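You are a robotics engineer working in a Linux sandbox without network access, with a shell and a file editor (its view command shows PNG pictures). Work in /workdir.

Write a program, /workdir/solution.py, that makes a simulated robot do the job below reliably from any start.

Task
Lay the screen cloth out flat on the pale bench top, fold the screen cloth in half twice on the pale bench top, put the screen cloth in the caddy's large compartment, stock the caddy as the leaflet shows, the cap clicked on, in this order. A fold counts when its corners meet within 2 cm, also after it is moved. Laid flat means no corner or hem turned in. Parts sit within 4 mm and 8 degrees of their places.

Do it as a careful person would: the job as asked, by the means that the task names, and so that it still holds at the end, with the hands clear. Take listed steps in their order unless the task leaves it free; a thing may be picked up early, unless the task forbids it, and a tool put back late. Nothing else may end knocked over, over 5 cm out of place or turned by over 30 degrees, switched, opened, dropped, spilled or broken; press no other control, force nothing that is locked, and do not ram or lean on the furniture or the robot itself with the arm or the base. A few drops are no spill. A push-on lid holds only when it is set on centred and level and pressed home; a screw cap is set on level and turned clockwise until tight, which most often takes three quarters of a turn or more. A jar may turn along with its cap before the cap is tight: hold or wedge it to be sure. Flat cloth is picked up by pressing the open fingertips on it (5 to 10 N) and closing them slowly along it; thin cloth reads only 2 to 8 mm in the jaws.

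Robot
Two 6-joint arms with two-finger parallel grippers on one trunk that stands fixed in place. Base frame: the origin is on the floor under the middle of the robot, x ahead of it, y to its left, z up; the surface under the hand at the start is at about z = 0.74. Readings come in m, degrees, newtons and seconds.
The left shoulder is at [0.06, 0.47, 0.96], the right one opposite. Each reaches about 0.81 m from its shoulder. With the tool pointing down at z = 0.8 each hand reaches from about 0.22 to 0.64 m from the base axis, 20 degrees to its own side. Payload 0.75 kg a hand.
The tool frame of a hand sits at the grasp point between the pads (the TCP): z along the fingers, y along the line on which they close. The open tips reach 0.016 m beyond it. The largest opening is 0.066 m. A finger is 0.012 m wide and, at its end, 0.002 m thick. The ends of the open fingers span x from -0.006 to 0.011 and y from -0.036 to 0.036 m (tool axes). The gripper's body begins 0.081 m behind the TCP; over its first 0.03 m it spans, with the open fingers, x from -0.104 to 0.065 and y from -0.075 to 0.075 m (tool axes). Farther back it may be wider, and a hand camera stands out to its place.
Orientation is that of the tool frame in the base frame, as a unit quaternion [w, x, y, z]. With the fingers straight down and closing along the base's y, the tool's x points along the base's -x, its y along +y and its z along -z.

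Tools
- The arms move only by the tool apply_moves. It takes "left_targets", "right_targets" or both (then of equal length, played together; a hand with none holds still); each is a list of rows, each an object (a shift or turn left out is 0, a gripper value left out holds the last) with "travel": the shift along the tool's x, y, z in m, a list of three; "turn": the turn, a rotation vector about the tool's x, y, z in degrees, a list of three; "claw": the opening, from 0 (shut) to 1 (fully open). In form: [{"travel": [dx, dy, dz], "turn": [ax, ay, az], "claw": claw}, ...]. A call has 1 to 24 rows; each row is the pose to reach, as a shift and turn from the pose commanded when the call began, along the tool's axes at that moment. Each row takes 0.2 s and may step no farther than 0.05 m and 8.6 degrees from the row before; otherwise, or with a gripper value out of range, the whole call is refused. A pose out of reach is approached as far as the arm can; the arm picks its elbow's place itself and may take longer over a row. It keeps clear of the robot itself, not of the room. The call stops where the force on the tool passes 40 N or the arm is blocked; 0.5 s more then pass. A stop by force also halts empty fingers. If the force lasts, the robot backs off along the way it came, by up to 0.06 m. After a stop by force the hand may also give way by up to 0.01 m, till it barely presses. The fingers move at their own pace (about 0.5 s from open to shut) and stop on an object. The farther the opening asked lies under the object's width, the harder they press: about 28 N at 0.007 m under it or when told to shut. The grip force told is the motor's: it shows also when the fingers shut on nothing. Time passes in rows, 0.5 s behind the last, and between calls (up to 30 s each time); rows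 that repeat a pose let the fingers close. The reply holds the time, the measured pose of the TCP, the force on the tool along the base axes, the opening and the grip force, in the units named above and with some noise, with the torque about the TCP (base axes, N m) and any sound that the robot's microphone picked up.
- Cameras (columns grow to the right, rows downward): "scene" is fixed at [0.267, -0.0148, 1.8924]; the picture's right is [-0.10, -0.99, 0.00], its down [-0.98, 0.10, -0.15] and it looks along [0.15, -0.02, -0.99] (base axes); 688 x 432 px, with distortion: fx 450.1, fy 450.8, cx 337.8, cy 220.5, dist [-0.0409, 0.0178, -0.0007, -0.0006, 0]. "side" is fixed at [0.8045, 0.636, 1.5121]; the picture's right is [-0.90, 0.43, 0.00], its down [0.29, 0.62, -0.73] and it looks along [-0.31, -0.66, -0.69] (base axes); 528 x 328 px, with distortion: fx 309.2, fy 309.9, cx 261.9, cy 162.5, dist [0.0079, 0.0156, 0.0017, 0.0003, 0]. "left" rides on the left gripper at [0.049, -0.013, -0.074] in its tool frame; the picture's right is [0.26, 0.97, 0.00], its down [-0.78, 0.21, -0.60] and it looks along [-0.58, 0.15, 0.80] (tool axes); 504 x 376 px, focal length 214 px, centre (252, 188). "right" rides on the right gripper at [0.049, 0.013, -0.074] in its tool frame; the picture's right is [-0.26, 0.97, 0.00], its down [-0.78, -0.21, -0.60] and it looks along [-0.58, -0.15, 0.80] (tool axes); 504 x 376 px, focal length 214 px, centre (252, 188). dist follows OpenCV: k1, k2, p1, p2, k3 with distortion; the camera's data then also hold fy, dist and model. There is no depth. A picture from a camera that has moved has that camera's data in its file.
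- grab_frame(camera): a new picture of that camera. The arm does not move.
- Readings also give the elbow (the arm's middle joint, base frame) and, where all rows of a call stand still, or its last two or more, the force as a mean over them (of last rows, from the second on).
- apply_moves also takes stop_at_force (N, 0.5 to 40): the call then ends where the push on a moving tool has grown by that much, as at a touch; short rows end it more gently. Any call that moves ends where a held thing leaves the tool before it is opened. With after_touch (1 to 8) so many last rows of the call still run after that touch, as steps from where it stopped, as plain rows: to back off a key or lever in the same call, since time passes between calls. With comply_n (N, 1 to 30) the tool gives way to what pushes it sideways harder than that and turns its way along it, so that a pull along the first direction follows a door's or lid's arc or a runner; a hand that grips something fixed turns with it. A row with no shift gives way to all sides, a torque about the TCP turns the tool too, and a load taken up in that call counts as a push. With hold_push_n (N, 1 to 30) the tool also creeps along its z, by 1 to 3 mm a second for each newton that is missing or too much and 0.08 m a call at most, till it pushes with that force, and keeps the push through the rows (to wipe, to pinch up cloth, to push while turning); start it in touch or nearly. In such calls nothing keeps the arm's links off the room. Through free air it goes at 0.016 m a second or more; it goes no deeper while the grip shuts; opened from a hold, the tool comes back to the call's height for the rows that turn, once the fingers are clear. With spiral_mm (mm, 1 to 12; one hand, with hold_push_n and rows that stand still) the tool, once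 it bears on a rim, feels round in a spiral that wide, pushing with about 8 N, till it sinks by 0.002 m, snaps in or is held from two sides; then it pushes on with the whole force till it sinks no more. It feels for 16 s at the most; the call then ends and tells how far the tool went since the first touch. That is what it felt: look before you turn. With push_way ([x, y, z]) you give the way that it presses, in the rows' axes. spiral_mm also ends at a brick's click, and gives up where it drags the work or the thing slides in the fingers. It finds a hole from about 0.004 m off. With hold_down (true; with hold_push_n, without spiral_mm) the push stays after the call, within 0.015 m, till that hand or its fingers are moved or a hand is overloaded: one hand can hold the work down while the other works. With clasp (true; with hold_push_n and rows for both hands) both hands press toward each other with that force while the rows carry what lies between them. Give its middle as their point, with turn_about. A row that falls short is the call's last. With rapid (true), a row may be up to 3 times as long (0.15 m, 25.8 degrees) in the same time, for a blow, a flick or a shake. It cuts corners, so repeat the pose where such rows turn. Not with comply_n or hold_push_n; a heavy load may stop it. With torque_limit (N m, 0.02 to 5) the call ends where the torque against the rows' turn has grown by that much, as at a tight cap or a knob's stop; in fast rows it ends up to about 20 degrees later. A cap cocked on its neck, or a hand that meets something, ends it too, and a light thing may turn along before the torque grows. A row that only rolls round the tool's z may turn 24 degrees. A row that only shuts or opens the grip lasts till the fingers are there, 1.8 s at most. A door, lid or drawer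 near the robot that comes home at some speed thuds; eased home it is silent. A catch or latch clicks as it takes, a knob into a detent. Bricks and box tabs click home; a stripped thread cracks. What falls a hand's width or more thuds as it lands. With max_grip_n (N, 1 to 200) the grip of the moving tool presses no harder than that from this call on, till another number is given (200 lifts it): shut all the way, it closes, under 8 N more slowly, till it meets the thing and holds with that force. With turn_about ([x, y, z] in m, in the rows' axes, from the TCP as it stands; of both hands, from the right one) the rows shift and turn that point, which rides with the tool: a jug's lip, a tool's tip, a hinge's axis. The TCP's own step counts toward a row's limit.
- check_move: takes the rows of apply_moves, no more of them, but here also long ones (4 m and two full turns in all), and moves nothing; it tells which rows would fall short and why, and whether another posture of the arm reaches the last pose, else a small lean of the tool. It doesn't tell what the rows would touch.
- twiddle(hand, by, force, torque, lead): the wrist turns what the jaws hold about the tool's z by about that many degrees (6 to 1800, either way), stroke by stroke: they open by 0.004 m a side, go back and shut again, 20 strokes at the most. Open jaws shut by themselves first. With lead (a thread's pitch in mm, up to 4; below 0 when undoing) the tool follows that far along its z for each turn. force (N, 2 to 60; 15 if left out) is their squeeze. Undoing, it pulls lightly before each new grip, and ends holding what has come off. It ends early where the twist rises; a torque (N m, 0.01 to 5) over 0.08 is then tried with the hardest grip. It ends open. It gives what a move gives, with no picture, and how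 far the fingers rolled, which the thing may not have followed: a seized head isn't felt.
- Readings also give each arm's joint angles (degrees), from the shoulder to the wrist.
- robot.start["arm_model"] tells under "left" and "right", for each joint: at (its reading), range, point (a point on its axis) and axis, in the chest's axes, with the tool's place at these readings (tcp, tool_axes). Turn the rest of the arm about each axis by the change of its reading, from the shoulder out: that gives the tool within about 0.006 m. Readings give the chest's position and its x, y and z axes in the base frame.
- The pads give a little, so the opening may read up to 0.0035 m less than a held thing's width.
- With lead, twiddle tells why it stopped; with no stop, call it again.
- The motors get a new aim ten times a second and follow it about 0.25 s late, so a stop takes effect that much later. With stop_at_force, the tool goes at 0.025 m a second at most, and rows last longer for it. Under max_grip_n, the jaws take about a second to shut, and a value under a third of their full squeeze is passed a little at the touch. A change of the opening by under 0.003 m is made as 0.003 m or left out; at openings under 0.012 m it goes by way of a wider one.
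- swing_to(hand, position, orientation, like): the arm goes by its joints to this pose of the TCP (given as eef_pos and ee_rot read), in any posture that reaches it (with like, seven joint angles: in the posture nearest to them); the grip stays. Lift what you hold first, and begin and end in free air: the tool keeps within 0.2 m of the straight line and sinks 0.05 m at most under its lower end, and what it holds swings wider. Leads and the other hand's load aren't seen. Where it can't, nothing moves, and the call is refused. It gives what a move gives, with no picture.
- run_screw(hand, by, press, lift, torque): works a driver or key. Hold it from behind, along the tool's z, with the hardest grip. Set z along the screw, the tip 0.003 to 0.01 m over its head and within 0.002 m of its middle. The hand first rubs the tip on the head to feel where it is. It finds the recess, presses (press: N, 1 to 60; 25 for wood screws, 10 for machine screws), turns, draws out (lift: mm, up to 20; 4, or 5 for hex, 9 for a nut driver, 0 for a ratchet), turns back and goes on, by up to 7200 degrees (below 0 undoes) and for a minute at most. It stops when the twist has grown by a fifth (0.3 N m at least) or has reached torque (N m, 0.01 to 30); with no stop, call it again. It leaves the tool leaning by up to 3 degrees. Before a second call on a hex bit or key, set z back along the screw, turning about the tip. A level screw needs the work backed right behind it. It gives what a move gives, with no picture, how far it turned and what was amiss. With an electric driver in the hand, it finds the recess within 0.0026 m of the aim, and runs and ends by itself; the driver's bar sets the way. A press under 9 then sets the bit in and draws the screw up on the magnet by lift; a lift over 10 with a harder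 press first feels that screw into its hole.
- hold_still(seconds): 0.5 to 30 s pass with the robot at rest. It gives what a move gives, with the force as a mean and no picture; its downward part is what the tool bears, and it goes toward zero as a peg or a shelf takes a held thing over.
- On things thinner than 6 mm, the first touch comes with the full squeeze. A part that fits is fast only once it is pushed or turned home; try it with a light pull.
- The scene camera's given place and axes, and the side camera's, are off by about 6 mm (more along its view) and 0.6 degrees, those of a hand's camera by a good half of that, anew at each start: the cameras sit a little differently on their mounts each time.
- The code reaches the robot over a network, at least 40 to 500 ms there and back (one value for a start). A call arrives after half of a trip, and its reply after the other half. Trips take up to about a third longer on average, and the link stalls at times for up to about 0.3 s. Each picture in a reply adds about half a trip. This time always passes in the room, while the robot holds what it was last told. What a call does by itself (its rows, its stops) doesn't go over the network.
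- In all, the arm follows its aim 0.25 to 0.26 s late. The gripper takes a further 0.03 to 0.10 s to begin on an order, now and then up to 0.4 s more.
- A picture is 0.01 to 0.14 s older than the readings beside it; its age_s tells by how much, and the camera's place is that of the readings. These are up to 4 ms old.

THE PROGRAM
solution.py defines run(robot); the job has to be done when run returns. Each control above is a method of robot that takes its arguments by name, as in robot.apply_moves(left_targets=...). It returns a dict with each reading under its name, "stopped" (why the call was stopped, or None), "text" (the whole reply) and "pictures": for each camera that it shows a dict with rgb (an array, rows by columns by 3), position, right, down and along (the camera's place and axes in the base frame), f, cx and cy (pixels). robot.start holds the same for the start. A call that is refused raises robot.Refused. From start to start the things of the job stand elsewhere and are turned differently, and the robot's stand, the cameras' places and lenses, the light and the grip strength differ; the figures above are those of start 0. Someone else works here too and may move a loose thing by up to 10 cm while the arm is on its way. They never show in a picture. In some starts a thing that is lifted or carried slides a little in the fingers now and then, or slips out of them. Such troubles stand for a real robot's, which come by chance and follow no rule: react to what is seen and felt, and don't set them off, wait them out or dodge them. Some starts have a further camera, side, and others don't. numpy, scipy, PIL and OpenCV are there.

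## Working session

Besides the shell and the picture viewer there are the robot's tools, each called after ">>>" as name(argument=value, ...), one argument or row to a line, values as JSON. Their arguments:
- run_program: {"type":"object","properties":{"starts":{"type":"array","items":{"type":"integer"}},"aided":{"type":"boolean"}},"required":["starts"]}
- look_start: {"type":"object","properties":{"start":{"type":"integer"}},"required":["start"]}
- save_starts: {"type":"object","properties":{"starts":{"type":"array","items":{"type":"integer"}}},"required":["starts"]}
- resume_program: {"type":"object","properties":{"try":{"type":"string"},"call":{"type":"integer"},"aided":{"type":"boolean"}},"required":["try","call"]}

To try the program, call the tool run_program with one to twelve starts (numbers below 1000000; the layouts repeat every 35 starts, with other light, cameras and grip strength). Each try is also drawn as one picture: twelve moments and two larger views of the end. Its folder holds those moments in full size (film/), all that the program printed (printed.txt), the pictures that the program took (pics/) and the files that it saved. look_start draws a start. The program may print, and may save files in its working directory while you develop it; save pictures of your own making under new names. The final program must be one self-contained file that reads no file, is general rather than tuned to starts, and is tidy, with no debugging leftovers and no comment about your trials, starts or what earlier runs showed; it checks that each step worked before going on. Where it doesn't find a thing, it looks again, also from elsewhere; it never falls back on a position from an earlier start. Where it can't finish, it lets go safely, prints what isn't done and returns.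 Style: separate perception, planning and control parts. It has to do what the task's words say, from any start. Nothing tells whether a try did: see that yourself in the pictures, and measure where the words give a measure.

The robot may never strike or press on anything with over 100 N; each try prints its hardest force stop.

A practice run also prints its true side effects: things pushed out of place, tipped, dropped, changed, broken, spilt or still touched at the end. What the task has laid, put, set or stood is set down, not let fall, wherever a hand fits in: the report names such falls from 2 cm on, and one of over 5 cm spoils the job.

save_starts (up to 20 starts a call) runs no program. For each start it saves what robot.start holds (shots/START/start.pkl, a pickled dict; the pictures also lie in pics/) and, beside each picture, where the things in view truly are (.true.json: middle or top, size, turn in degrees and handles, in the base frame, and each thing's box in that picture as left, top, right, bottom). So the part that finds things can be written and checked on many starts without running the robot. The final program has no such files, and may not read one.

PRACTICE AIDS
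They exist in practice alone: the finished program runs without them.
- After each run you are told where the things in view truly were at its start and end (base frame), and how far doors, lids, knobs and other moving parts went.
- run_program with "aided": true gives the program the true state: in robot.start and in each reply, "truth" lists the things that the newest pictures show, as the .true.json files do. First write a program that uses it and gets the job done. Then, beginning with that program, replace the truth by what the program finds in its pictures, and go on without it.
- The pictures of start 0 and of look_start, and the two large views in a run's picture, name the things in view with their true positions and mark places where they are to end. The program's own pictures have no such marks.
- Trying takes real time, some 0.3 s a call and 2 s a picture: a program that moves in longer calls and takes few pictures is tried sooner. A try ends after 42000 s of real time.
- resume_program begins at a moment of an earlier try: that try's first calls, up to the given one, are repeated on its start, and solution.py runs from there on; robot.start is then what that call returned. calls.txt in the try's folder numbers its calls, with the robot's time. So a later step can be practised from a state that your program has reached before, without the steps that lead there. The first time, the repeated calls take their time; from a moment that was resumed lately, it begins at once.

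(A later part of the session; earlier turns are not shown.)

```bash
cd /workdir/dev; cat >> t12.py <<'E'
FILM+=['stroke']
def stroke(rig, side, start, poses, openings):
    come_down(rig, {side: start})
    bear_down(rig, [side], 0.007, steady=True)
    sunk = rig.arms[side].goal.tip - start.above(0).tip; log('pin off',mm(rig.arms[side].pose.tip-start.above(0).tip))
    rig.play({side: [pose.shifted(sunk) for pose in poses[:13]]}, {side: openings[:13]})
    film(rig, 'stroke', [side])
    rig.play({side: [pose.shifted(sunk) for pose in poses[13:]]}, {side: openings[13:]})
    film(rig, 'stroke', [side])
    lift_off(rig, [side])
E
python3 build.py dbg.py t12.py; cat > d9.py <<'E'
from dry import *
rig=make(); b=bench_at(); b.cloth=rect([0.42,-0.1],0,0.294,0.294); S.look_at_cloth=lambda *a:None
for c in b.cloth.full_corners():
    for k in range(2): print(S.stroke_corner(rig,b,c,k,k==0),end=' '); rig.stow(*S.SIDES)
b.cloth=rect([0.43,-0.035],146,0.147,0.27); b.fold_faces=S.direction(146)
try: S.straighten_fold(rig,b)
except S.Mishap as m: print(m)
rig.stow(*S.SIDES); b.cloth=rect([0.43,-0.035],146,0.147,0.294); S.fold_again(rig,b); rig.stow(*S.SIDES)
S.FOUR_LAYERS=0.004; b.fold_faces=S.direction(146); S.fold_again(rig,b); rig.stow(*S.SIDES)
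print(open('log.txt').read()[-5500:])
E
python3 d9.py | grep -v "corners\|site" | cut -c1-150; cat > a72.py <<'E'
from a70 import *
for d,n in (('108_start146',108),('108_start146',116),('103_start100',48),('103_start88',54),('103_start104',57),('104_start124',72),('108_start141',48),('103_start72',48)):
    V=handview('/workdir/runs/'+d,n); f=find_parts(V,lambda p:0.74,[BOTTLE,CAP],{},0.33); print(d,{p.name:(lib.mm(s.middle),round(s.tilt)) for p,s in f.items()})
E
python3 a72.py
```

```text
108_start146 {'pump cap': ([619, 167, 753], 90)}
108_start146 {'pump cap': ([619, 168, 753], 90)}
103_start100 {'screen cleaner': ([453, 179, 799], 0), 'pump cap': ([377, 191, 756], 0)}
103_start88 {'screen cleaner': ([559, 42, 799], 0), 'pump cap': ([469, -36, 756], 0)}
103_start104 {'screen cleaner': ([438, 297, 799], 0), 'pump cap': ([350, 90, 756], 0)}
104_start124 {'pump cap': ([525, 25, 756], 0)}
108_start141 {'screen cleaner': ([509, 305, 799], 0), 'pump cap': ([332, 165, 756], 0)}
103_start72 {'screen cleaner': ([513, 254, 799], 0), 'pump cap': ([317, 135, 756], 0)}
Traceback (most recent call last):
  File "/workdir/dev/d9.py", line 4, in <module>
    for k in range(2): print(S.stroke_corner(rig,b,c,k,k==0),end=' '); rig.stow(*S.SIDES)
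                             ~~~~~~~~~~~~~~~^^^^^^^^^^^^^^^^
  File "/workdir/solution.py", line 3218, in stroke_corner
    stroke(rig, *plan)
    ~~~~~~^^^^^^^^^^^^
  File "/workdir/solution.py", line 3649, in stroke
    bear_down(rig, [side], 0.007, steady=True)
    ~~~~~~~~~^^^^^^^^^^^^^^^^^^^^^^^^^^^^^^^^^
TypeError: <lambda>() got an unexpected keyword argument 'steady'
```

```bash
cd /workdir/dev; cat dry.py; cat d9.py; cat t12.py
```

```text
# kinematic stand-in for catching bugs: imports /workdir/solution.py
import sys,os,importlib.util,numpy as np
os.makedirs('/tmp/dry',exist_ok=True); os.chdir('/tmp/dry'); open('log.txt','w').close()
sp=importlib.util.spec_from_file_location('S','/workdir/solution.py'); S=importlib.util.module_from_spec(sp); sys.modules['S']=S; sp.loader.exec_module(S)
class Fake:
    class Refused(Exception): pass
    def __init__(s):
        s.p={k:S.stowed(k) for k in S.SIDES}; s.w={k:0.066 for k in S.SIDES}; s.t=0; s.C=[[0.28,0.03,0.741],[0.574,0.03,0.741],[0.574,-0.264,0.741],[0.28,-0.264,0.741]]; s.start=s.r()
    def r(s):
        d=dict(t=s.t,stopped=None,text='',truth=[dict(name='screen cloth',own_corners=s.C,top_z=0.75,lies_open=1)])
        for k in S.SIDES:
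            p=S.forward(k,S.RIG[0].arms[k].aim) if S.RIG[0] and S.RIG[0].robot._r is s else s.p[k]
            d.update({k+'_eef_pos':p.place.tolist(),k+'_ee_rot':S.quaternion(p.axes),k+'_gripper_width':max(s.w[k],0.0032),k+'_contact_force':[0,0,0]})
        return d
    def apply_moves(s,**kw):
        for k in S.SIDES:
            rows=kw.get(k+'_targets')
            if rows:
                assert len(rows)<=24; n=len(rows)
                for r in rows: s.w[k]=r.get('claw',s.w[k]/0.066)*0.066
        s.t+=0.2*n+0.9; return s.r()
    def swing_to(s,**kw): s.t+=1.5; return s.r()
    def hold_still(s,seconds): s.t+=seconds; return s.r()
    def grab_frame(s,camera):
        p=S.stowed('left'); a=p.axes@S.CAMERA_AXES['left']
        return {**s.r(),'pictures':{camera:dict(rgb=np.zeros((376,504,3),np.uint8),position=p.place,right=a[:,0],down=a[:,1],along=a[:,2],f=214,cx=252,cy=188)}}
def bench_at(dx=0,dy=0):
    b=S.Bench.__new__(S.Bench); b.corner=np.array([0.25+dx,0.48+dy]); b.tray=S.replace(S.TRAY,middle=np.array([0.33+dx,0.18+dy])); b.caddy=S.replace(S.CADDY,middle=np.array([0.5+dx,-0.435+dy])); b.cloth=None
    b.loose={S.BRUSH:S.resting(S.BRUSH,b.tray.middle,0.744)}; b.seated=[]; b.berth=0.045; b.failed={p:[] for p in S.PARTS}; b.fold_faces=None; return b
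def rect(m,way,l,w): return S.Outline(np.array(m)+np.array([[l/2,w/2],[-l/2,w/2],[-l/2,-w/2],[l/2,-w/2]])@S.rot_z(way)[:2,:2].T)
_cf=S.Arm.command_for
def cf(a,pose):
    r=S.reach_left(a.errors,pose)
    if not r>=0: S.log('OUT OF REACH',a.side,S.mm(pose.tip),r)
    return _cf(a,pose)
S.Arm.command_for=cf
S.bear_down=lambda *a:None
def make():
    S.RIG[0]=None; rig=S.begin(Fake()); rig.scene_pose=S.stowed('left')
    for a in rig.arms.values(): a.in_step=True
    return rig
from dry import *
rig=make(); b=bench_at(); b.cloth=rect([0.42,-0.1],0,0.294,0.294); S.look_at_cloth=lambda *a:None
for c in b.cloth.full_corners():
    for k in range(2): print(S.stroke_corner(rig,b,c,k,k==0),end=' '); rig.stow(*S.SIDES)
b.cloth=rect([0.43,-0.035],146,0.147,0.27); b.fold_faces=S.direction(146)
try: S.straighten_fold(rig,b)
except S.Mishap as m: print(m)
rig.stow(*S.SIDES); b.cloth=rect([0.43,-0.035],146,0.147,0.294); S.fold_again(rig,b); rig.stow(*S.SIDES)
S.FOUR_LAYERS=0.004; b.fold_faces=S.direction(146); S.fold_again(rig,b); rig.stow(*S.SIDES)
print(open('log.txt').read()[-5500:])
class Enough(Exception): pass
FILM+=['ridge']; CAP_T=2300
ORDER=[None]
def f1(rig,bench):
    grips=needed(plan_first_fold(rig.errors,bench))[0]; key,tw=bar_between(grips); F=tc()
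    r=np.argsort(F[:,:2]@direction(key[3])); f=lambda i:F[i,:2]@direction(key[3]+90); o=sorted(r[:2],key=f)+sorted(r[2:],key=f)   # Lb Lt Rb Rt
    ORDER[0]=[o[3],o[2],o[0],o[1]]; log('FLATZ',mm(F[ORDER[0],2]-BENCH_Z),'bar',round(key[3])); fold_once(rig,bench)
def mid_hook(bench): layers(bench,ORDER[0]); LAST[0]=bench.cloth
def q(k):
    def g(bench):
        if LAST[0] is not bench.cloth: layers(bench,ORDER[0])
        LAST[0]=bench.cloth; return OLD[k][2](bench)
    return g
OLD=list(CLOTH_STEPS); LAST=[None]
for k in (1,2,3,4): CLOTH_STEPS[k]=(OLD[k][0],f1 if k==1 else OLD[k][1],q(k))
_spread=spread_once
def spread_once(rig,*a):
    if rig.reply['t']>CAP_T: raise Enough()
    return _spread(rig,*a)
_handle=handle
def handle(rig,*a):
    if rig.reply['t']>CAP_T+400: raise Enough()
    return _handle(rig,*a)
def run(robot):
    rig=begin(robot)
    try:
        bench=find_bench(rig,get_ready(rig)); checkpoint(rig,'ready')
        for part in PARTS: search(rig,bench,part)
        put_cloth_away(rig,bench,[])
        if rig.reply['t']<1200: log('AGAIN'); put_cloth_away(rig,bench,[])
        stock_caddy(rig,bench); log('ALL STOCKED'); look_at_cloth(rig,bench); layers(bench,ORDER[0])
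    except Exception: log(traceback.format_exc())
    log('real',time.time()-T0)
FILM+=['stroke']
def stroke(rig, side, start, poses, openings):
    come_down(rig, {side: start})
    bear_down(rig, [side], 0.007, steady=True)
    sunk = rig.arms[side].goal.tip - start.above(0).tip; log('pin off',mm(rig.arms[side].pose.tip-start.above(0).tip))
    rig.play({side: [pose.shifted(sunk) for pose in poses[:13]]}, {side: openings[:13]})
    film(rig, 'stroke', [side])
    rig.play({side: [pose.shifted(sunk) for pose in poses[13:]]}, {side: openings[13:]})
    film(rig, 'stroke', [side])
    lift_off(rig, [side])
```

```bash
cd /workdir/src; wc -l *.py; cat 63_cloth_jobs.py 64_fold_jobs.py 70_run.py
```

```text
    29 00_head.py
   289 10_geometry.py
    76 20_percept_base.py
   200 21_calibration.py
   204 22_cloth_view.py
   340 23_things_view.py
   159 24_bench.py
    90 30_plan_base.py
   211 31_plan_hands.py
   216 32_plan_parts.py
   282 33_plan_cloth.py
   146 34_plan_folds.py
   277 50_control.py
   184 51_cloth_skills.py
   221 52_part_skills.py
    35 60_setup.py
   165 62_part_jobs.py
   222 63_cloth_jobs.py
   122 64_fold_jobs.py
    42 70_run.py
  3510 total


# ======================================================================================
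# The job: the cloth
# ======================================================================================

FLAT_RISE, FOLDED_RISE = 0.009, 0.0135        # how far a corner may stand above the bench
PATIENCE = 13000                              # seconds after which the cloth is not spread out again


def hang_up(rig, bench, grips):
    """Lift the cloth by two pinches and pull it taut. Give the bar's key, the hands' twists and the ways to lay it down:
    it has to trail on the side of the hands on which it lay, or else the hem between them would be turned in."""
    paths, key = raising_bar(rig.errors, bench, grips)
    start, twists = bar_between(grips)
    beyond = (bench.cloth.middle - start[:2]) @ direction(start[3] + 90)
    pinch(rig, grips)
    follow(rig, paths)
    key = stretch(rig, key, twists)
    clog('hang')  #D
    return key, twists, TOWARDS if key[4] < 0.33 and beyond > 0 else AWAY


def needed(plan):
    if plan is None:
        raise Mishap("the hands have no way to do that with the cloth")
    return plan


def stretch_and_lay(rig, bench, grips):
    """Hang the cloth up by two tips and lay it down; give the places where it was let go."""
    key, twists, ways = hang_up(rig, bench, grips)
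    hang = 0.26 if abs(key[4] - HEM_GAP) < 0.03 else 0.21 if key[4] > 0.33 else 0.29
    follow(rig, needed(plan_bar_lay(rig.errors, bench, key, twists, Trail(paying_out(hang), sheet_shape(key[4], hang), ways)))[0])
    log('DID shallow', 'towards' if ways is TOWARDS else 'away', 'gap %.0f' % (1000 * key[4]))  #D
    return release(rig, SIDES)


def lay_smoothly(rig, bench, grips, last_held, turn_over):
    """Hang the cloth up by two pinches well inside a hem, and lay it down so that the flap beyond them falls outwards;
    or lay it down the other way, on its face."""
    hidden = np.clip(CLOTH_SIDE * (1 - bench.cloth.share), 0, 0.05)
    held_before = (cdist([grip.place for grip in grips.values()], last_held) < 0.09).any(1).all()
    flap, hang = DEEP_INSET - DEEP_OPENING / 2 + (0.6 if held_before else 0.15) * hidden, CLOTH_SIDE - DEEP_INSET - DEEP_OPENING / 2
    key, twists, ways = hang_up(rig, bench, grips)
    if turn_over:
        trail = Trail(paying_out(hang), sheet_shape(key[4], hang), AWAY if ways is TOWARDS else TOWARDS)
    else:
        steps = np.subtract(paying_out(hang, flap + 0.017) + [(0, flap + 0.008)], [0.7 * flap, 0])
        trail = Trail([*steps, (0, 0.008)], sheet_shape(key[4], hang + 0.01, flap + 0.05), ways)
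    follow(rig, needed(plan_bar_lay(rig.errors, bench, key, twists, trail))[0])
    log('DID', 'Flip' if turn_over else 'deep', 'towards' if ways is TOWARDS else 'away', 'gap %.0f flap %.0f' % (1000 * key[4], 1000 * flap))  #D
    return release(rig, SIDES)


def hang_and_lay(rig, grips, paths):
    pinch(rig, grips)
    follow(rig, paths)
    log('DID strip')  #D
    return release(rig, list(grips))


def pull_out_pleats(rig, bench):
    """Pull the cloth taut along its slack lines. A line that does not give ends in a hem that is turned in."""
    in_vain = []
    for _ in range(6):
        before = bench.cloth
        if before.share < 0.55 or not (pull := plan_pull(rig.errors, bench, in_vain)):
            return
        draw_along(rig, *pull[1:])
        log('DID pull', mm(pull[0]))  #D
        look_at_cloth(rig, bench)
        along = unit(pull[0][1] - pull[0][0])
        if bench.cloth.spread(along) < before.spread(along) + 0.0006:
            in_vain.append(pull[0])


def peek(rig, bench, corner):
    """See how a corner lies, from close by."""
    if not (plan := plan_peek(rig.errors, bench, corner)):
        log('NO PEEK')  #D
        return Curl()
    side, yaw, above, below = plan
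    rig.fetch(side, above, FULL_OPENING)
    rig.move(side, below)
    view = rig.look(side)
    rise_hook(rig, bench, view, corner, yaw, see_curl((bench.scene, view), corner, yaw))  #D
    rig.move(side, above)
    return see_curl((bench.scene, view), corner, yaw)


def stroke_corner(rig, bench, corner, strokes, gently=False):
    if plan := plan_stroke(rig.errors, bench, corner, STROKE_INSETS[strokes], 0.019 if gently else 0.012):
        stroke(rig, *plan)
        log('DID k', mm(corner), plan[0], round(plan[1].yaw), plan[1].tilt, strokes, gently)  #D
        look_at_cloth(rig, bench)
    return bool(plan)


def stroke_corners(rig, bench):
    """Stroke the corners that stand up or lie turned over. One that is tucked under would only be made worse."""
    for way in bench.cloth.full_corners() - bench.cloth.middle:
        for strokes in range(len(STROKE_INSETS)):
            corner, lack = bench.cloth.corner_towards(way)
            if bench.cloth.share < 0.93 or lack > 0.03:
                break
            curl = peek(rig, bench, corner)
            stands = curl.rise > FLAT_RISE + 0.0015 * strokes and (curl.shaded or curl.pointed and lack < 0.0085)
            turned = curl.shaded and lack > 0.004 + 0.0015 * strokes
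            if not (stands or turned) or not stroke_corner(rig, bench, corner, strokes, max(curl.rise, lack) < 0.014 and not strokes):
                break


def smooth(rig, bench):
    """Mend what can be mended without lifting the cloth."""
    pull_out_pleats(rig, bench)
    slide_clear(rig, bench)
    stroke_corners(rig, bench)


def slide_clear(rig, bench):
    """Draw a cloth that is all but flat off the bench's edge and off the things beside it."""
    for _ in range(2):
        if bench.cloth.share > 0.9 and not lies_clear(bench, 0.002) and (slide := plan_slide(rig.errors, bench)):
            draw_along(rig, *slide[1:])
            log('DID slide')  #D
            look_at_cloth(rig, bench)


def lies_clear(bench, margin=-0.002):
    return room_at(bench, bench.cloth.points).min() > margin


def look_at_cloth(rig, bench):
    """See how the cloth lies. If it is not on the bench it may cling to a hand: open each over the bench and look again."""
    clear_room(rig, bench)
    for side in SIDES:
        if bench.cloth is None:
            rig.fetch(side, over_work_area(rig.arms[side].errors, bench, SAFE_Z + 0.15), rig.arms[side].opening)
            rig.move(side, over_work_area(rig.arms[side].errors, bench, BENCH_Z + 0.07))
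            rig.grip({side: FULL_OPENING})
            clear_room(rig, bench)
    if bench.cloth is None:
        raise Trouble("the cloth cannot be found")
    csnap(bench.scene, bench, 'f%d' % next(SNAPS))  #D


def recover(rig, bench):
    put_down_anyhow(rig, bench)
    look_at_cloth(rig, bench)


@dataclass
class Progress:
    """How the spreading has gone of late."""
    last_held: np.ndarray       # places on the cloth that are not to be taken next
    mishaps: int = 0            # in a row; after four of them one hand tries it alone for a while
    stalls: int = 0             # lays in a row after which the cloth was still doubled
    near_misses: int = 0        # lays in a row after which it was all but flat
    leeway: float = 0.0         # for its corners; it grows when they alone keep falling short

    def note_lay(self, held, cloth):
        self.last_held, self.mishaps = held, 0
        self.stalls = self.stalls + 1 if cloth.share < 0.55 else 0
        self.near_misses = self.near_misses % 2 + (cloth.share > 0.92 and not lies_flat(cloth, self.leeway))
        if lies_flat(cloth, TUCK) and not lies_flat(cloth, self.leeway):
            self.near_misses, self.leeway = 2, min(self.leeway + CURL / 4, CURL)

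    def note_mishap(self, arms):
        self.mishaps = self.mishaps % 6 + 1
        if self.mishaps > 1:
            self.last_held = np.vstack([self.last_held, *(arm.pose.tip[:2] for arm in [arm for arm in arms if arm.misses] or arms)])


def closed_corners(bench):
    """The corners of a folded cloth's outline that are not corners of the cloth itself."""
    if bench.fold_faces is None:
        return np.zeros((0, 2))
    corners, quartered = bench.cloth.points[bench.cloth.corners()], bench.cloth.share < 0.33
    openness = corners @ direction(heading(bench.fold_faces) + (135 if quartered else 180))
    return corners[np.argsort(openness)[:3 if quartered else 2]]


def spread_once(rig, bench, progress):
    """Lift the cloth and lay it down again, in the best way that it offers; give the places where it was let go.
    If it is all but flat and stays so, a corner is tucked under: then it is turned over, so that the corner can be stroked out."""
    held, tries, turn_over = progress.last_held, progress.mishaps, progress.near_misses == 2
    if tries < 4 and bench.cloth.share > 0.55 and (grips := plan_deep_hold(rig.errors, bench, held, tries)):
        held = lay_smoothly(rig, bench, grips, held, turn_over)
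        look_at_cloth(rig, bench)
        if not turn_over:
            smooth(rig, bench)
        return held
    if tries < 4 and (grips := plan_two_hands(rig.errors, bench, held, 0.007 * (max(progress.stalls - 2, 0) % 4) + 0.005 * tries)):
        held = stretch_and_lay(rig, bench, grips)
    elif plan := plan_one_hand(rig.errors, bench, held, tries):
        held = hang_and_lay(rig, *plan)
    elif bench.berth < 0.15:
        bench.berth += 0.06
    else:
        raise Trouble("no hand can get at the cloth")
    look_at_cloth(rig, bench)
    if lies_flat(bench.cloth, TUCK) or bench.cloth.share > 0.88 and bench.cloth.depth(bench.cloth.frame()).min() > -0.011:
        smooth(rig, bench)
    return held


def lay_flat(rig, bench):
    """Work on the cloth till it lies flat where the hands can fold it."""
    progress = Progress(closed_corners(bench))
    if bench.cloth.share > 0.8:
        smooth(rig, bench)
    while rig.reply["t"] < PATIENCE:
        try:
            if lies_flat(bench.cloth, progress.leeway) and lies_clear(bench) and plan_first_fold(rig.errors, bench):
                return
            progress.note_lay(spread_once(rig, bench, progress), bench.cloth)
        except Mishap as mishap:
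            log('MISHAP', mishap)  #D
            progress.note_mishap(rig.arms.values())
            recover(rig, bench)
    raise Trouble("the work on the cloth takes too long")


# ======================================================================================
# The job: folding the cloth and putting it in the caddy
# ======================================================================================

FOLD_LEEWAY = 0.0045              # with more than this in its outline, a fold's corners are likely over 2 cm apart


def fold_once(rig, bench):
    grips, paths, way = needed(plan_first_fold(rig.errors, bench))
    pinch(rig, grips)
    follow(rig, paths)
    slip_out(rig, SIDES)
    bench.fold_faces = direction(way)


def straighten_fold(rig, bench):
    """Pull out the ridge that a pinch has left in the doubled cloth."""
    for _ in range(2):
        if abs(bench.cloth.share - 0.5) < 0.06 and (pull := plan_fold_pull(rig.errors, bench)):
            draw_along(rig, *pull[1:])
            log('DID fp')  #D
            look_at_cloth(rig, bench)
    if not lies_folded(bench.cloth, 1, 0.001):
        raise Mishap("the first fold has been upset")


def raise_ridge(rig, bench, tries=4):
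    """Have the left hand hold a ridge along the line of the second fold; give the plan for the rest of that fold."""
    first, grips, paths, way = needed(plan_second_fold(rig.errors, bench))
    try:
        draw_ridge(rig, "left", first, grips["left"], choosy=tries > 1)
        return grips, paths, way
    except Mishap as mishap:
        log('MISHAP', mishap)  #D
        if tries == 1:
            raise
    recover(rig, bench)
    straighten_fold(rig, bench)
    return raise_ridge(rig, bench, tries - 1)


def fold_again(rig, bench):
    grips, paths, way = raise_ridge(rig, bench)
    take_ridge(rig, "right", grips["right"])
    film(rig, "both", ["side"])  #D
    follow(rig, paths)
    slip_out(rig, SIDES)
    bench.fold_faces = direction(way)


def draw_by_spine(rig, bench, stations):
    closing, path = needed(plan_spine_draw(rig.errors["right"], bench, stations, rig.arms["right"].misses))
    scoop(rig, "right", closing)
    follow(rig, {"right": path})
    slip_out(rig, ["right"])
    rig.move("right", rig.arms["right"].goal.shifted(UP * (SAFE_Z - rig.arms["right"].goal.tip[2])))
    bench.fold_faces = direction(bench.caddy.yaw - 90)


def even_out(rig, bench):
    draw_by_spine(rig, bench, UP_TO_CADDY)
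    look_at_cloth(rig, bench)
    mid_hook(bench)  #D
    for strokes in range(3):
        if not corners_meet(bench, 0.001) or peek(rig, bench, open_corner(bench)).rise < FOLDED_RISE + 0.001 * strokes:
            return
        if strokes == 2 or not stroke_corner(rig, bench, open_corner(bench), strokes):
            raise Mishap("the top corner stands off the others")


def put_in_caddy(rig, bench):
    draw_by_spine(rig, bench, INTO_CADDY)


def corners_meet(bench, leeway=0.0):
    return lies_folded(bench.cloth, 2, bench.fold_leeway + leeway)


def lies_in_caddy(bench, leeway=0.0):
    return lies_folded(bench.cloth, 2, FOLD_LEEWAY + leeway) and bench.compartment().beside(bench.cloth.points).max() < 0.004


CLOTH_STEPS = [     # what is to be done, how, and what shows that it is done
    ("lay the cloth out flat", lay_flat, lambda bench: lies_flat(bench.cloth, CURL)),
    ("fold it in half", fold_once, lambda bench: lies_folded(bench.cloth, 1)),
    ("fold it in half again", fold_again, partial(corners_meet, leeway=0.006)),
    ("make its corners meet", even_out, lambda bench: corners_meet(bench) and lies_clear(bench)),
    ("put it in the caddy", put_in_caddy, lies_in_caddy)]


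def do_step(rig, bench, index):
    """Do a step on the cloth; give whether it worked. After a mishap it is tried again if the cloth still lies as before."""
    _, step, shows = CLOTH_STEPS[index]
    for _ in range(4):
        try:
            step(rig, bench)
            look_at_cloth(rig, bench)
            log('STEP', CLOTH_STEPS[index][0], shows(bench), mm(bench.cloth.box()), 'lee', lee(bench.cloth))  #D
            return shows(bench)
        except Mishap as mishap:
            log('MISHAP', CLOTH_STEPS[index][0], mishap)  #D
            recover(rig, bench)
            if index and not CLOTH_STEPS[index - 1][2](bench):
                break
    return False


def put_cloth_away(rig, bench, done):
    """Go through the steps on the cloth, noting them in a list. If one fails, the work on the cloth begins anew.
    Only a fold that is surely good is kept at first; after many failures, also one that is likely to be."""
    look_at_cloth(rig, bench)
    for failures in range(24):
        bench.fold_leeway = FOLD_LEEWAY * np.clip((failures - 4) / 8, 0, 1)
        while do_step(rig, bench, len(done)):
            done.append(CLOTH_STEPS[len(done)][0])
            stage_hook(rig, bench, len(done))  #D
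            if len(done) == len(CLOTH_STEPS):
                return
        done.clear()
    raise Trouble("the folds do not come out right")


# ======================================================================================
# The job: from start to end
# ======================================================================================

def still_to_do(bench, done):
    """What is not done, in words."""
    return ([name for name, _, _ in CLOTH_STEPS if name not in done]
            + [f"put the {part.name} in its place" for part in STOCKING_ORDER if not bench or part not in bench.seated])


def wind_down(rig, bench):
    """Set down whatever is still held and take the hands away."""
    try:
        if bench:
            put_down_anyhow(rig, bench)
        rig.stow(*SIDES)
    except Trouble as trouble:
        print(f"The hands could not be taken away: {trouble}.")


def run(robot):
    rig, bench, done = Rig(robot), None, []
    rig = begin(robot)  #D
    try:
        bench = find_bench(rig, get_ready(rig))
        checkpoint(rig, 'ready')  #D
        for part in PARTS:
            search(rig, bench, part)
        put_cloth_away(rig, bench, done)
        stock_caddy(rig, bench)
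        look_at_cloth(rig, bench)
        if not lies_in_caddy(bench, leeway=0.003):
            done.pop()
    except Trouble as trouble:
        log('TROUBLE', traceback.format_exc())  #D
        print(f"Stopped: {trouble}.")
        wind_down(rig, bench)
    left = still_to_do(bench, done)
    log('END', left, 'real %.0f' % (time.time() - T0))  #D
    print(f"Not done: {'; '.join(left)}." if left else "The job is done.")
```

```bash
cd /workdir/dev; sed -i 's/S.bear_down=lambda \*a:None/S.bear_down=lambda *a,**k:None/' dry.py; timeout 550 python3 d9.py 2>&1 | tail -70 | cut -c1-200
```

```text
True True True True True True True True the first fold has been upset
Traceback (most recent call last):
  File "/workdir/dev/d9.py", line 8, in <module>
    rig.stow(*S.SIDES); b.cloth=rect([0.43,-0.035],146,0.147,0.294); S.fold_again(rig,b); rig.stow(*S.SIDES)
                                                                     ~~~~~~~~~~~~^^^^^^^
  File "/workdir/solution.py", line 3391, in fold_again
    grips, paths, way = raise_ridge(rig, bench)
                        ~~~~~~~~~~~^^^^^^^^^^^^
  File "/workdir/solution.py", line 3377, in raise_ridge
    first, grips, paths, way = needed(plan_second_fold(rig.errors, bench))
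                               ~~~~~~^^^^^^^^^^^^^^^^^^^^^^^^^^^^^^^^^^^^^
  File "/workdir/solution.py", line 3150, in needed
    raise Mishap("the hands have no way to do that with the cloth")
S.Mishap: the hands have no way to do that with the cloth
```

```bash
cd /workdir/src; cat 34_plan_folds.py; cat 51_cloth_skills.py; tail -30 /tmp/dry/log.txt | cut -c1-200
```

```text
# ======================================================================================
# Planning: folding the cloth and taking it to the caddy
#
# For each fold both hands lift the cloth by the ends of the line on which it is to
# fold, so that the halves hang side by side, and lay it down trailing.
# ======================================================================================

FOLD_HANG, SPINE_HANG = 0.129, 0.126          # how far the cloth hangs below the fingertips in the first and the second fold
FOLD_OFFSET = 0.0015                          # of the grips from the middle: the half that comes to lie below falls short
RIDGE_LIFT = 0.015                            # how high the doubled cloth is drawn, so that it rises in a ridge,
RIDGE_DRAWS = (0.035, 0.026)                  # and how far
RIDGE_SKEW = 2.5                              # degrees by which it is drawn aslant: the ridge tends to stray to the right
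RIDGE_SPAN = 0.115                            # between the hands on that ridge
DOUBLED_SHAPE = [(0.045, 0.12), (0.02, 0.147), (-0.135, 0.147), (-0.135, -0.147), (0.02, -0.147), (0.045, -0.12)]      # with room to draw it
SCOOP_WIDTHS = np.linspace(0.05, 0, 11)
# Stations of the hand that draws the folded cloth: how far to the left of the compartment's middle, how high, how far rolled
UP_TO_CADDY = [(0.23, 0.045, 45), (0.2, 0.013, 45)]
INTO_CADDY = [(0.11, 0.06, 45), (-0.03, 0.055, 45), (-0.058, 0.02, 32)]


def ways_about(best, ways):
    return {way: ((way - best) / 18) ** 2 for way in ways}


def drawing_out(hang):
    """Ways back from the end, and heights, along which a doubled cloth is drawn over the bench, taut, before it is lowered."""
    return [(hang + 0.095, hang + 0.012), (hang + 0.03, hang - 0.018), (0.088, hang - 0.034), (0.042, 0.058), (0.0, 0.012)]


def slipped_out(pose):
    return pose.shifted(-0.05 * pose.axes[:, 2])


def tipping_over(path, way, angle):
    """The path with the hand tipping over towards the heading way as it sinks, so that the fold in its fingers lies down."""
    shares = [np.clip((BENCH_Z + 0.1 - pose.tip[2]) / 0.08, 0, 1) for pose in path]
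    turn = np.radians(angle) * np.r_[direction(way + 90), 0]
    return [Pose.with_tip(pose.tip, turn_matrix(share * turn) @ pose.axes) for pose, share in zip(path, shares)]


def tipped_far(errors, paths, way, solids):
    """The paths with each hand tipping over as far as it can."""
    for side in SIDES[::-1]:
        for angle in range(45, 0, -5):
            option = {**paths, side: tipping_over(paths[side], way, angle)}
            whole = {hand: [*path, path[-1], slipped_out(path[-1])] for hand, path in option.items()}
            if all(reach_left(errors[side], pose) > 1 for pose in whole[side]) and paths_clear(whole, solids):
                paths = option
                log('tipped', side, angle)  #D
                break
    return paths


def plan_hang_and_lay(errors, bench, grips, lifted, trail, tilts=(0, 0)):
    """Paths that raise the cloth by two pinches, lifted so high already, and lay it down on a trail; and their heading."""
    key, twists = bar_between(grips, lifted)
    top = np.r_[key[:2], BENCH_Z + trail.steps[0][1] + 0.033, key[3:]]
    rising = bar_paths(errors, [key, top], twists, tilts)
    if paths_clear(rising, bench.solids()) and (lay := plan_bar_lay(errors, bench, top, twists, trail, tilts)):
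        laying = tipped_far(errors, *lay, bench.solids())
        return {side: rising[side] + laying[side] for side in SIDES}, lay[1]
    return None


def second_fold_strain(bench, ends, way):
    """What it costs the hands to get at the line of the second fold, if the first is laid down at these places."""
    left, right = (lean_to_reach(side, at_height(ends - back * direction(way), BENCH_Z)) for side, back in zip(SIDES, (0, 0.085)))
    room = np.min([solid.beside(ends + 0.09 * direction(way)) for solid in TRUNK + bench.standing()], axis=0)
    return sum(np.maximum(excess, 0) ** 2 for excess in ((left - 8) / 6, (right + 5) / 5, (0.11 - room) / 0.01))


def plan_first_fold(errors, bench):
    """Pinches at the two ends of a middle line of the flat cloth, paths that lay it down doubled, and their heading.
    It is laid aslant, so that both hands can get at the line of the second fold."""
    frame, options = bench.cloth.frame(), []
    middles = (frame + np.roll(frame, 1, 0)) / 2
    for ends in middles[[[0, 2], [2, 0], [1, 3], [3, 1]]]:
        along = unit(ends[1] - ends[0])
        line = ends + FOLD_OFFSET * direction(heading(along) + 90)
        spots = [Spot(end + 0.014 * way, heading(along), 0, 0.04) for end, way in zip(line, (along, -along))]
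        options += itertools.islice(pinch_pairs(errors, spots, bench.solids()), 4)
    trail = Trail(drawing_out(FOLD_HANG), DOUBLED_SHAPE, ways_about(145, range(130, 171, 8)), partial(second_fold_strain, bench))
    for grips in sorted(options, key=lambda grips: sum(grip.cost for grip in grips.values())):
        if lay := plan_hang_and_lay(errors, bench, grips, 0.035, trail):
            return grips, *lay
    return None


def beside_ridge(errors, grip):
    """From where the right hand comes to the ridge, past the left one."""
    return replace(grip, place=grip.place + 0.12 * direction(grip.yaw - 90)).hovering(errors)


def spine_grips(errors, bench, fold, inward):
    """The ways to take the line of the second fold, best first: the left hand's pinch by the first fold,
    and both hands' grips on the ridge that it has drawn. The hands lean apart to make room."""
    yaw, solids = heading(inward) + RIDGE_SKEW, bench.solids()
    for draw, roll, tilt in itertools.product(RIDGE_DRAWS, (0, -10), (30, 35, 25, 40, 45)):
        first = Pinch(fold + 0.015 * inward + FOLD_OFFSET * direction(yaw + 90), yaw, tilt, 0.046)
        drawn = first.place - draw * direction(yaw)
        grips = {"left": replace(first, place=drawn), "right": Pinch(drawn + RIDGE_SPAN * direction(yaw), yaw, tilt - 37, 0.04, roll=roll)}
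        if (first.possible(errors["left"], solids) and all(grip.possible(errors[side], solids) for side, grip in grips.items())
                and transit({"left": grips["left"].above(RIDGE_LIFT), "right": stowed("right")},
                            {"right": beside_ridge(errors["right"], grips["right"])}, 0.25)):
            yield first, grips


def plan_second_fold(errors, bench):
    """The left hand's pinch, both hands' grips on the ridge, paths that lay the cloth down with its spine
    towards the caddy, and their heading."""
    near = bench.corner[0] + 0.18, max(bench.caddy.middle[1] + 0.29, -0.08)
    trail = Trail(drawing_out(SPINE_HANG), sheet_shape(0.125, 0.135), ways_about(-100, range(-131, -90, 8)),
                  lambda ends, _: (length(ends - near) / 0.08) ** 2)
    for first, grips in spine_grips(errors, bench, *bench.cloth.side_facing(bench.fold_faces)):
        if lay := plan_hang_and_lay(errors, bench, grips, RIDGE_LIFT, trail, [grip.tilt for grip in grips.values()]):
            log('F2 plan', mm(first.place), round(first.yaw), [g.tilt for g in grips.values()], [mm(p[-1].tip[:2]) for p in lay[0].values()], lay[1])  #D
            return first, grips, *lay
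    return None


def slanted(place, height, way, roll):
    """The key for a hand that draws the cloth towards the heading way, rolled so that its fingers point back along it."""
    return [*place, BENCH_Z + height, way + 90, 0, -roll]


def plan_spine_draw(errors, bench, stations, tries):
    """The poses in which the closing fingers take the middle of the spine, the lower one sliding under it, and a path
    that draws the cloth through the stations. It never hangs free, and the drag evens out its layers."""
    middle, inward = bench.cloth.side_facing(bench.fold_faces)
    spine, way, box = middle - bench.cloth.depth(middle)[0] * inward, heading(-inward), bench.compartment()
    for roll in (45, 40, 35, 30, 25):
        closing = [slanted(spine + (0.024 + 0.005 * min(tries, 2) - out) * inward, max(0.003 + up, 0.007), way, roll)
                   for out, up in np.outer(SCOOP_WIDTHS / 2, direction(roll))]
        keys = [slanted(box.place((0, across)), height, box.yaw - 90, min(roll, most)) for across, height, most in stations]
        paths = [hand_path(errors, rows) for rows in (closing, filled_in([closing[-1], slanted(spine, 0.05, way, roll), *keys]))]
        if all(paths_clear({errors.side: path}, bench.solids(), 0.002) for path in paths):
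            log('carry plan', mm(spine), round(way), roll)  #D
            return paths
    return None


def open_corner(bench):
    """Where the four corners of the twice folded cloth meet."""
    return bench.cloth.corner_towards(direction(heading(bench.fold_faces) + 135))[0]


# ======================================================================================
# Control: pinching, stretching and laying the cloth
# ======================================================================================

CLOTH_HELD = 0.0009               # shut fingers read less than this when they are empty
FOUR_LAYERS = 0.0024              # and more than this with the twice folded cloth between them
BUNCHED = 0.0062                  # more than this, and the layers do not lie side by side
LET_GO = 0.032                    # at a smaller opening the cloth clings to the fingers


def follow(rig, paths, **options):
    """Follow paths with hands that hold the cloth."""
    stopped = rig.play(paths, **options)["stopped"]
    if stopped or any(rig.arms[side].width < CLOTH_HELD for side in paths):
        raise Mishap(f"the cloth is not in the fingers, or the hand was stopped: {stopped}")


def close_slowly(rig, grips, undo=False):
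    """Shut the fingers, or open them again, over rows that all but stand still, so that they move at the rows' pace."""
    rows = max(8, round(max(grip.opening for grip in grips.values()) / 0.0055))
    if rig.play({side: [rig.arms[side].goal.shifted(UP * 0.0002 * (row % 2)) for row in range(rows + 3)] for side in grips},
                {side: np.linspace(grip.opening, 0, rows + 1)[::-1 if undo else 1][1:] for side, grip in grips.items()})["stopped"]:
        raise Mishap("the fingers were stopped")


def check_hold(rig, sides, least=CLOTH_HELD):
    log('hold', [rig.arms[side].width for side in sides])  #D
    if any(rig.arms[side].width < least for side in sides):
        raise Mishap("the fingers have not caught the cloth")


def bear_down(rig, sides, depth, steady=False):
    """Press on the bench by aiming about so far below where it holds the fingertips up; less far where the arm is stiffer.
    They then tend to slide away from the shoulder; to keep them steady, the aim also comes nearer."""
    reach = {side: (rig.arms[side].goal.tip - SHOULDER[side]) * [1, 1, 0] for side in sides}
    give = {side: np.clip((length(way) / 0.58) ** 2, 0.55, 1.15) for side, way in reach.items()}
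    down = {side: -UP - steady * np.clip((length(way) - 0.3) / 0.38, 0, 0.8) * unit(way) for side, way in reach.items()}
    for _ in range(3):
        lacks = {side: depth * give[side] - rig.arms[side].held_up for side in sides}
        if max(lacks.values()) < 0.002:
            return
        if rig.play({side: [rig.arms[side].goal.shifted(down[side] * lack * share) for share in (0.4, 0.8, 1, 1)] for side, lack in lacks.items()})["stopped"]:
            break
        log('bear', {s: (mm(a.pose.tip - a.goal.tip), mm(a.pose.tip[2] - BENCH_Z), a.force.round().tolist()) for s, a in rig.arms.items() if s in sides})  #D
    raise Mishap("the fingers do not bear on the bench as they should")


def lift_off(rig, sides, height=0.035):
    rig.glide({side: rig.arms[side].goal.shifted(UP * (height + rig.arms[side].held_up)) for side in sides}, 0.1)


def come_down(rig, grips, heights=(0.012, 0.007, 0.003, 0.001)):
    """Bring the hands over the places of some pinches, and down till they all but touch."""
    rig.stow(*(side for side in SIDES if side not in grips))
    rig.travel({side: grip.hovering(rig.arms[side].errors) for side, grip in grips.items()}, openings={side: grip.opening for side, grip in grips.items()})
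    stopped = rig.glide({side: grip.above(0.018) for side, grip in grips.items()}, 0.2, max_grip_n=200)["stopped"]
    if stopped or any(length(rig.arms[side].pose.tip - rig.arms[side].goal.tip) > 0.012 for side in grips):
        raise Mishap("a hand met something on its way to the cloth")
    rig.play({side: [grip.above(height) for height in heights] for side, grip in grips.items()})


def pinch(rig, grips, lift=0.035, least=CLOTH_HELD, most=FULL_OPENING, steady=False):
    """Press the open fingertips on the cloth, close them slowly, and lift a little, if they have caught the right amount.
    A hand that has missed the cloth before may have touched it with one finger only: it is rolled a little, each way in turn."""
    come_down(rig, {side: replace(grip, roll=(0, 2.5, -2.5)[rig.arms[side].misses % 3]) for side, grip in grips.items()})
    bear_down(rig, grips, 0.009 + 0.004 * any(rig.arms[side].misses for side in grips), steady)
    close_slowly(rig, grips)
    log('pinched', {side: (mm(grip.place), round(grip.yaw), grip.tilt, rig.arms[side].width, mm(rig.arms[side].pose.tip - grip.above(0).tip), round(float(rig.arms[side].force[2])), rig.arms[side].misses) for side, grip in grips.items()})  #D
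    arms = [rig.arms[side] for side in grips]
    for arm in arms:
        arm.misses = 0 if least <= arm.width <= most else arm.misses + 1
    if any(arm.misses for arm in arms):
        close_slowly(rig, grips, undo=True)
        lift_off(rig, grips)
        raise Mishap("the fingers have not caught the cloth")
    lift_off(rig, grips, lift)
    check_hold(rig, grips)


def draw_ridge(rig, side, first, drawn, choosy):
    """Pinch both layers of the doubled cloth by its fold and draw them, so that a ridge rises behind the fingers."""
    least, most = (FOUR_LAYERS + 0.0003, BUNCHED) if choosy else (CLOTH_HELD, FULL_OPENING)
    pinch(rig, {side: first}, RIDGE_LIFT, least, most, steady=True)
    if rig.arms[side].width < least:
        rig.move(side, first.above(0.003), speed=0.06)
        release(rig, [side])
        raise Mishap("a layer has slipped out of the fingers")
    rig.move(side, drawn.above(RIDGE_LIFT), speed=0.06)


def take_ridge(rig, side, grip):
    """Close the fingers on the ridge that the other hand has drawn."""
    rig.travel({side: beside_ridge(rig.errors[side], grip)}, openings={side: grip.opening})
    rig.move(side, grip.above(0.06))
    film(rig, "ridge", [side, "side"])  #D
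    rig.move(side, grip.above(0.01), speed=0.08)
    close_slowly(rig, {side: grip})
    if rig.arms[side].width > BUNCHED + 0.001:
        log('REGRIP', rig.arms[side].width)  #D
        close_slowly(rig, {side: grip}, undo=True)
        film(rig, "ridge", [side])  #D
        rig.move(side, grip.above(0.007), speed=0.08)
        close_slowly(rig, {side: grip})
    check_hold(rig, SIDES)


def scoop(rig, side, poses):
    """Take the folded cloth by its spine with a slanted hand, going through these poses as the fingers close."""
    rig.fetch(side, poses[0].shifted(UP * 0.14), SCOOP_WIDTHS[0])
    rig.move(side, poses[0].shifted(UP * 0.017))
    rig.play({side: [poses[0].shifted(UP * height) for height in (0.009, 0.004, 0.001, 0)] + poses + poses[-1:] * 2},
             {side: np.r_[[SCOOP_WIDTHS[0]] * 4, SCOOP_WIDTHS]})
    arm = rig.arms[side]
    arm.misses = arm.misses + 1 if arm.width < FOUR_LAYERS else 0
    film(rig, "scoop", [side, "side"])  #D
    check_hold(rig, [side], FOUR_LAYERS)


def stretch(rig, key, twists):
    """Draw the hands apart till the cloth between them is taut; give the bar's key then."""
    gap = lambda: length(rig.arms["left"].pose.tip - rig.arms["right"].pose.tip)
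    while key[4] < 0.42:
        wider = key + [0, 0, 0, 0, 0.014]
        paths = bar_paths(rig.errors, [key, wider], twists)
        if paths is None:
            break
        follow(rig, paths)
        key = wider
        if key[4] - gap() > 0.006:
            break
    log('taut', mm(gap()), mm(key[4]), [rig.arms[side].width for side in SIDES])  #D
    return np.r_[key[:4], gap() - 0.002]


def draw_along(rig, presses, shifts):
    """Press on the cloth at two places and shift them: apart, to take out the pleats between, or both the same way."""
    come_down(rig, presses)
    bear_down(rig, presses, 0.007)
    goals = {side: rig.arms[side].goal for side in shifts}
    rig.play({side: straight(goal, goal.shifted(np.r_[shifts[side], 0]), count=12) for side, goal in goals.items()})
    log('swept', {s: (a.width, mm(a.goal.tip[:2]), mm(a.pose.tip - a.goal.tip), a.force.round().tolist()) for s, a in rig.arms.items()})  #D
    lift_off(rig, shifts)


def stroke(rig, side, start, poses, openings):
    come_down(rig, {side: start})
    bear_down(rig, [side], 0.007, steady=True)
    sunk = rig.arms[side].goal.tip - start.above(0).tip
    rig.play({side: [pose.shifted(sunk) for pose in poses]}, {side: openings})
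    film(rig, 'stroke', [side])  #D
    lift_off(rig, [side])


def release(rig, sides):
    """Let go of the cloth and lift the hands clear of it; give the places where they were."""
    places = np.array([rig.arms[side].pose.tip[:2] for side in sides])
    if any(rig.arms[side].opening < LET_GO for side in sides):
        rig.grip({side: LET_GO for side in sides}, rows=2)
    rig.glide({side: rig.arms[side].goal.shifted(UP * 0.05) for side in sides}, speed=0.12)
    return places


def slip_out(rig, sides):
    """Let go with slanted hands: draw the lower fingers out from under the cloth before lifting them."""
    rig.grip({side: LET_GO for side in sides}, rows=2)
    rig.glide({side: slipped_out(rig.arms[side].goal) for side in sides}, speed=0.12)


def put_down_anyhow(rig, bench):
    """After a mishap, lower whatever of the cloth is still held on to the bench and let go."""
    for side in SIDES:
        if not rig.arms[side].in_step:
            rig.resume(side)
    held = [side for side in SIDES if rig.arms[side].opening < 0.01 and rig.arms[side].width > CLOTH_HELD]
    if len(held) == 1 and rig.arms[held[0]].pose.tip[2] > SAFE_Z:
        arm = rig.arms[held[0]]
        rig.stow(*(side for side in SIDES if side not in held))
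        rig.travel({arm.side: over_work_area(arm.errors, bench, arm.pose.tip[2])})
        rig.move(arm.side, over_work_area(arm.errors, bench, BENCH_Z + 0.05))
    elif held:
        rig.glide({side: rig.arms[side].goal.shifted(UP * min(BENCH_Z + 0.05 - rig.arms[side].goal.tip[2], 0)) for side in held})
    rig.grip({side: 0.05 for side in SIDES}, rows=2)
[17 t36] stroke corners [[280, 30, 741], [574, 30, 741], [574, -264, 741], [280, -264, 741]] gaps [294, 416, 294, 294, 416, 294] open 1 top 0.75 
[18 t37] DID k [273.0, 47.0] right 45 0.0 1 False
[23 t50] pin off [-0.0, 0.0, 1.0]
[25 t53] stroke corners [[280, 30, 741], [574, 30, 741], [574, -264, 741], [280, -264, 741]] gaps [294, 416, 294, 294, 416, 294] open 1 top 0.75 
[27 t57] stroke corners [[280, 30, 741], [574, 30, 741], [574, -264, 741], [280, -264, 741]] gaps [294, 416, 294, 294, 416, 294] open 1 top 0.75 
[28 t58] DID k [273.0, -247.0] right 135 0.0 0 True
[33 t70] pin off [0.0, -0.0, 1.0]
[35 t74] stroke corners [[280, 30, 741], [574, 30, 741], [574, -264, 741], [280, -264, 741]] gaps [294, 416, 294, 294, 416, 294] open 1 top 0.75 
[37 t77] stroke corners [[280, 30, 741], [574, 30, 741], [574, -264, 741], [280, -264, 741]] gaps [294, 416, 294, 294, 416, 294] open 1 top 0.75 
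[38 t79] DID k [273.0, -247.0] right 135 0.0 1 False
[43 t93] pin off [0.0, -0.0, 1.0]
[45 t96] stroke corners [[280, 30, 741], [574, 30, 741], [574, -264, 741], [280, -264, 741]] gaps [294, 416, 294, 294, 416, 294] open 1 top 0.75 
[47 t99] stroke corners [[280, 30, 741], [574, 30, 741], [574, -264, 741], [280, -264, 741]] gaps [294, 416, 294, 294, 416, 294] open 1 top 0.75 
[48 t101] DID k [567.0, -247.0] right 45 0.0 0 True
[53 t116] pin off [0.0, 0.0, 1.0]
[55 t120] stroke corners [[280, 30, 741], [574, 30, 741], [574, -264, 741], [280, -264, 741]] gaps [294, 416, 294, 294, 416, 294] open 1 top 0.75 
[57 t123] stroke corners [[280, 30, 741], [574, 30, 741], [574, -264, 741], [280, -264, 741]] gaps [294, 416, 294, 294, 416, 294] open 1 top 0.75 
[58 t124] DID k [567.0, -247.0] right 45 0.0 1 False
[63 t140] pin off [0.0, -0.0, 1.0]
[65 t144] stroke corners [[280, 30, 741], [574, 30, 741], [574, -264, 741], [280, -264, 741]] gaps [294, 416, 294, 294, 416, 294] open 1 top 0.75 
[67 t147] stroke corners [[280, 30, 741], [574, 30, 741], [574, -264, 741], [280, -264, 741]] gaps [294, 416, 294, 294, 416, 294] open 1 top 0.75 
[68 t148] DID k [567.0, 47.0] left -60 22.0 0 True
[73 t164] pin off [0.0, -0.0, 1.0]
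[75 t168] stroke corners [[280, 30, 741], [574, 30, 741], [574, -264, 741], [280, -264, 741]] gaps [294, 416, 294, 294, 416, 294] open 1 top 0.75 
[77 t171] stroke corners [[280, 30, 741], [574, 30, 741], [574, -264, 741], [280, -264, 741]] gaps [294, 416, 294, 294, 416, 294] open 1 top 0.75 
[78 t173] DID k [567.0, 47.0] left -60 22.0 1 False
[84 t192] swept {'left': (0.0032, [461.1, 107.1], [0.0, 0.0, 0.0], [0, 0, 0]), 'right': (0.0032, [309.9, -117.1], [0.0, 0.0, 0.0], [0, 0, 0])}
[85 t193] DID fp
[89 t202] swept {'left': (0.0032, [461.1, 107.1], [0.0, 0.0, 0.0], [0, 0, 0]), 'right': (0.0032, [309.9, -117.1], [0.0, 0.0, 0.0], [0, 0, 0])}
[90 t203] DID fp
```

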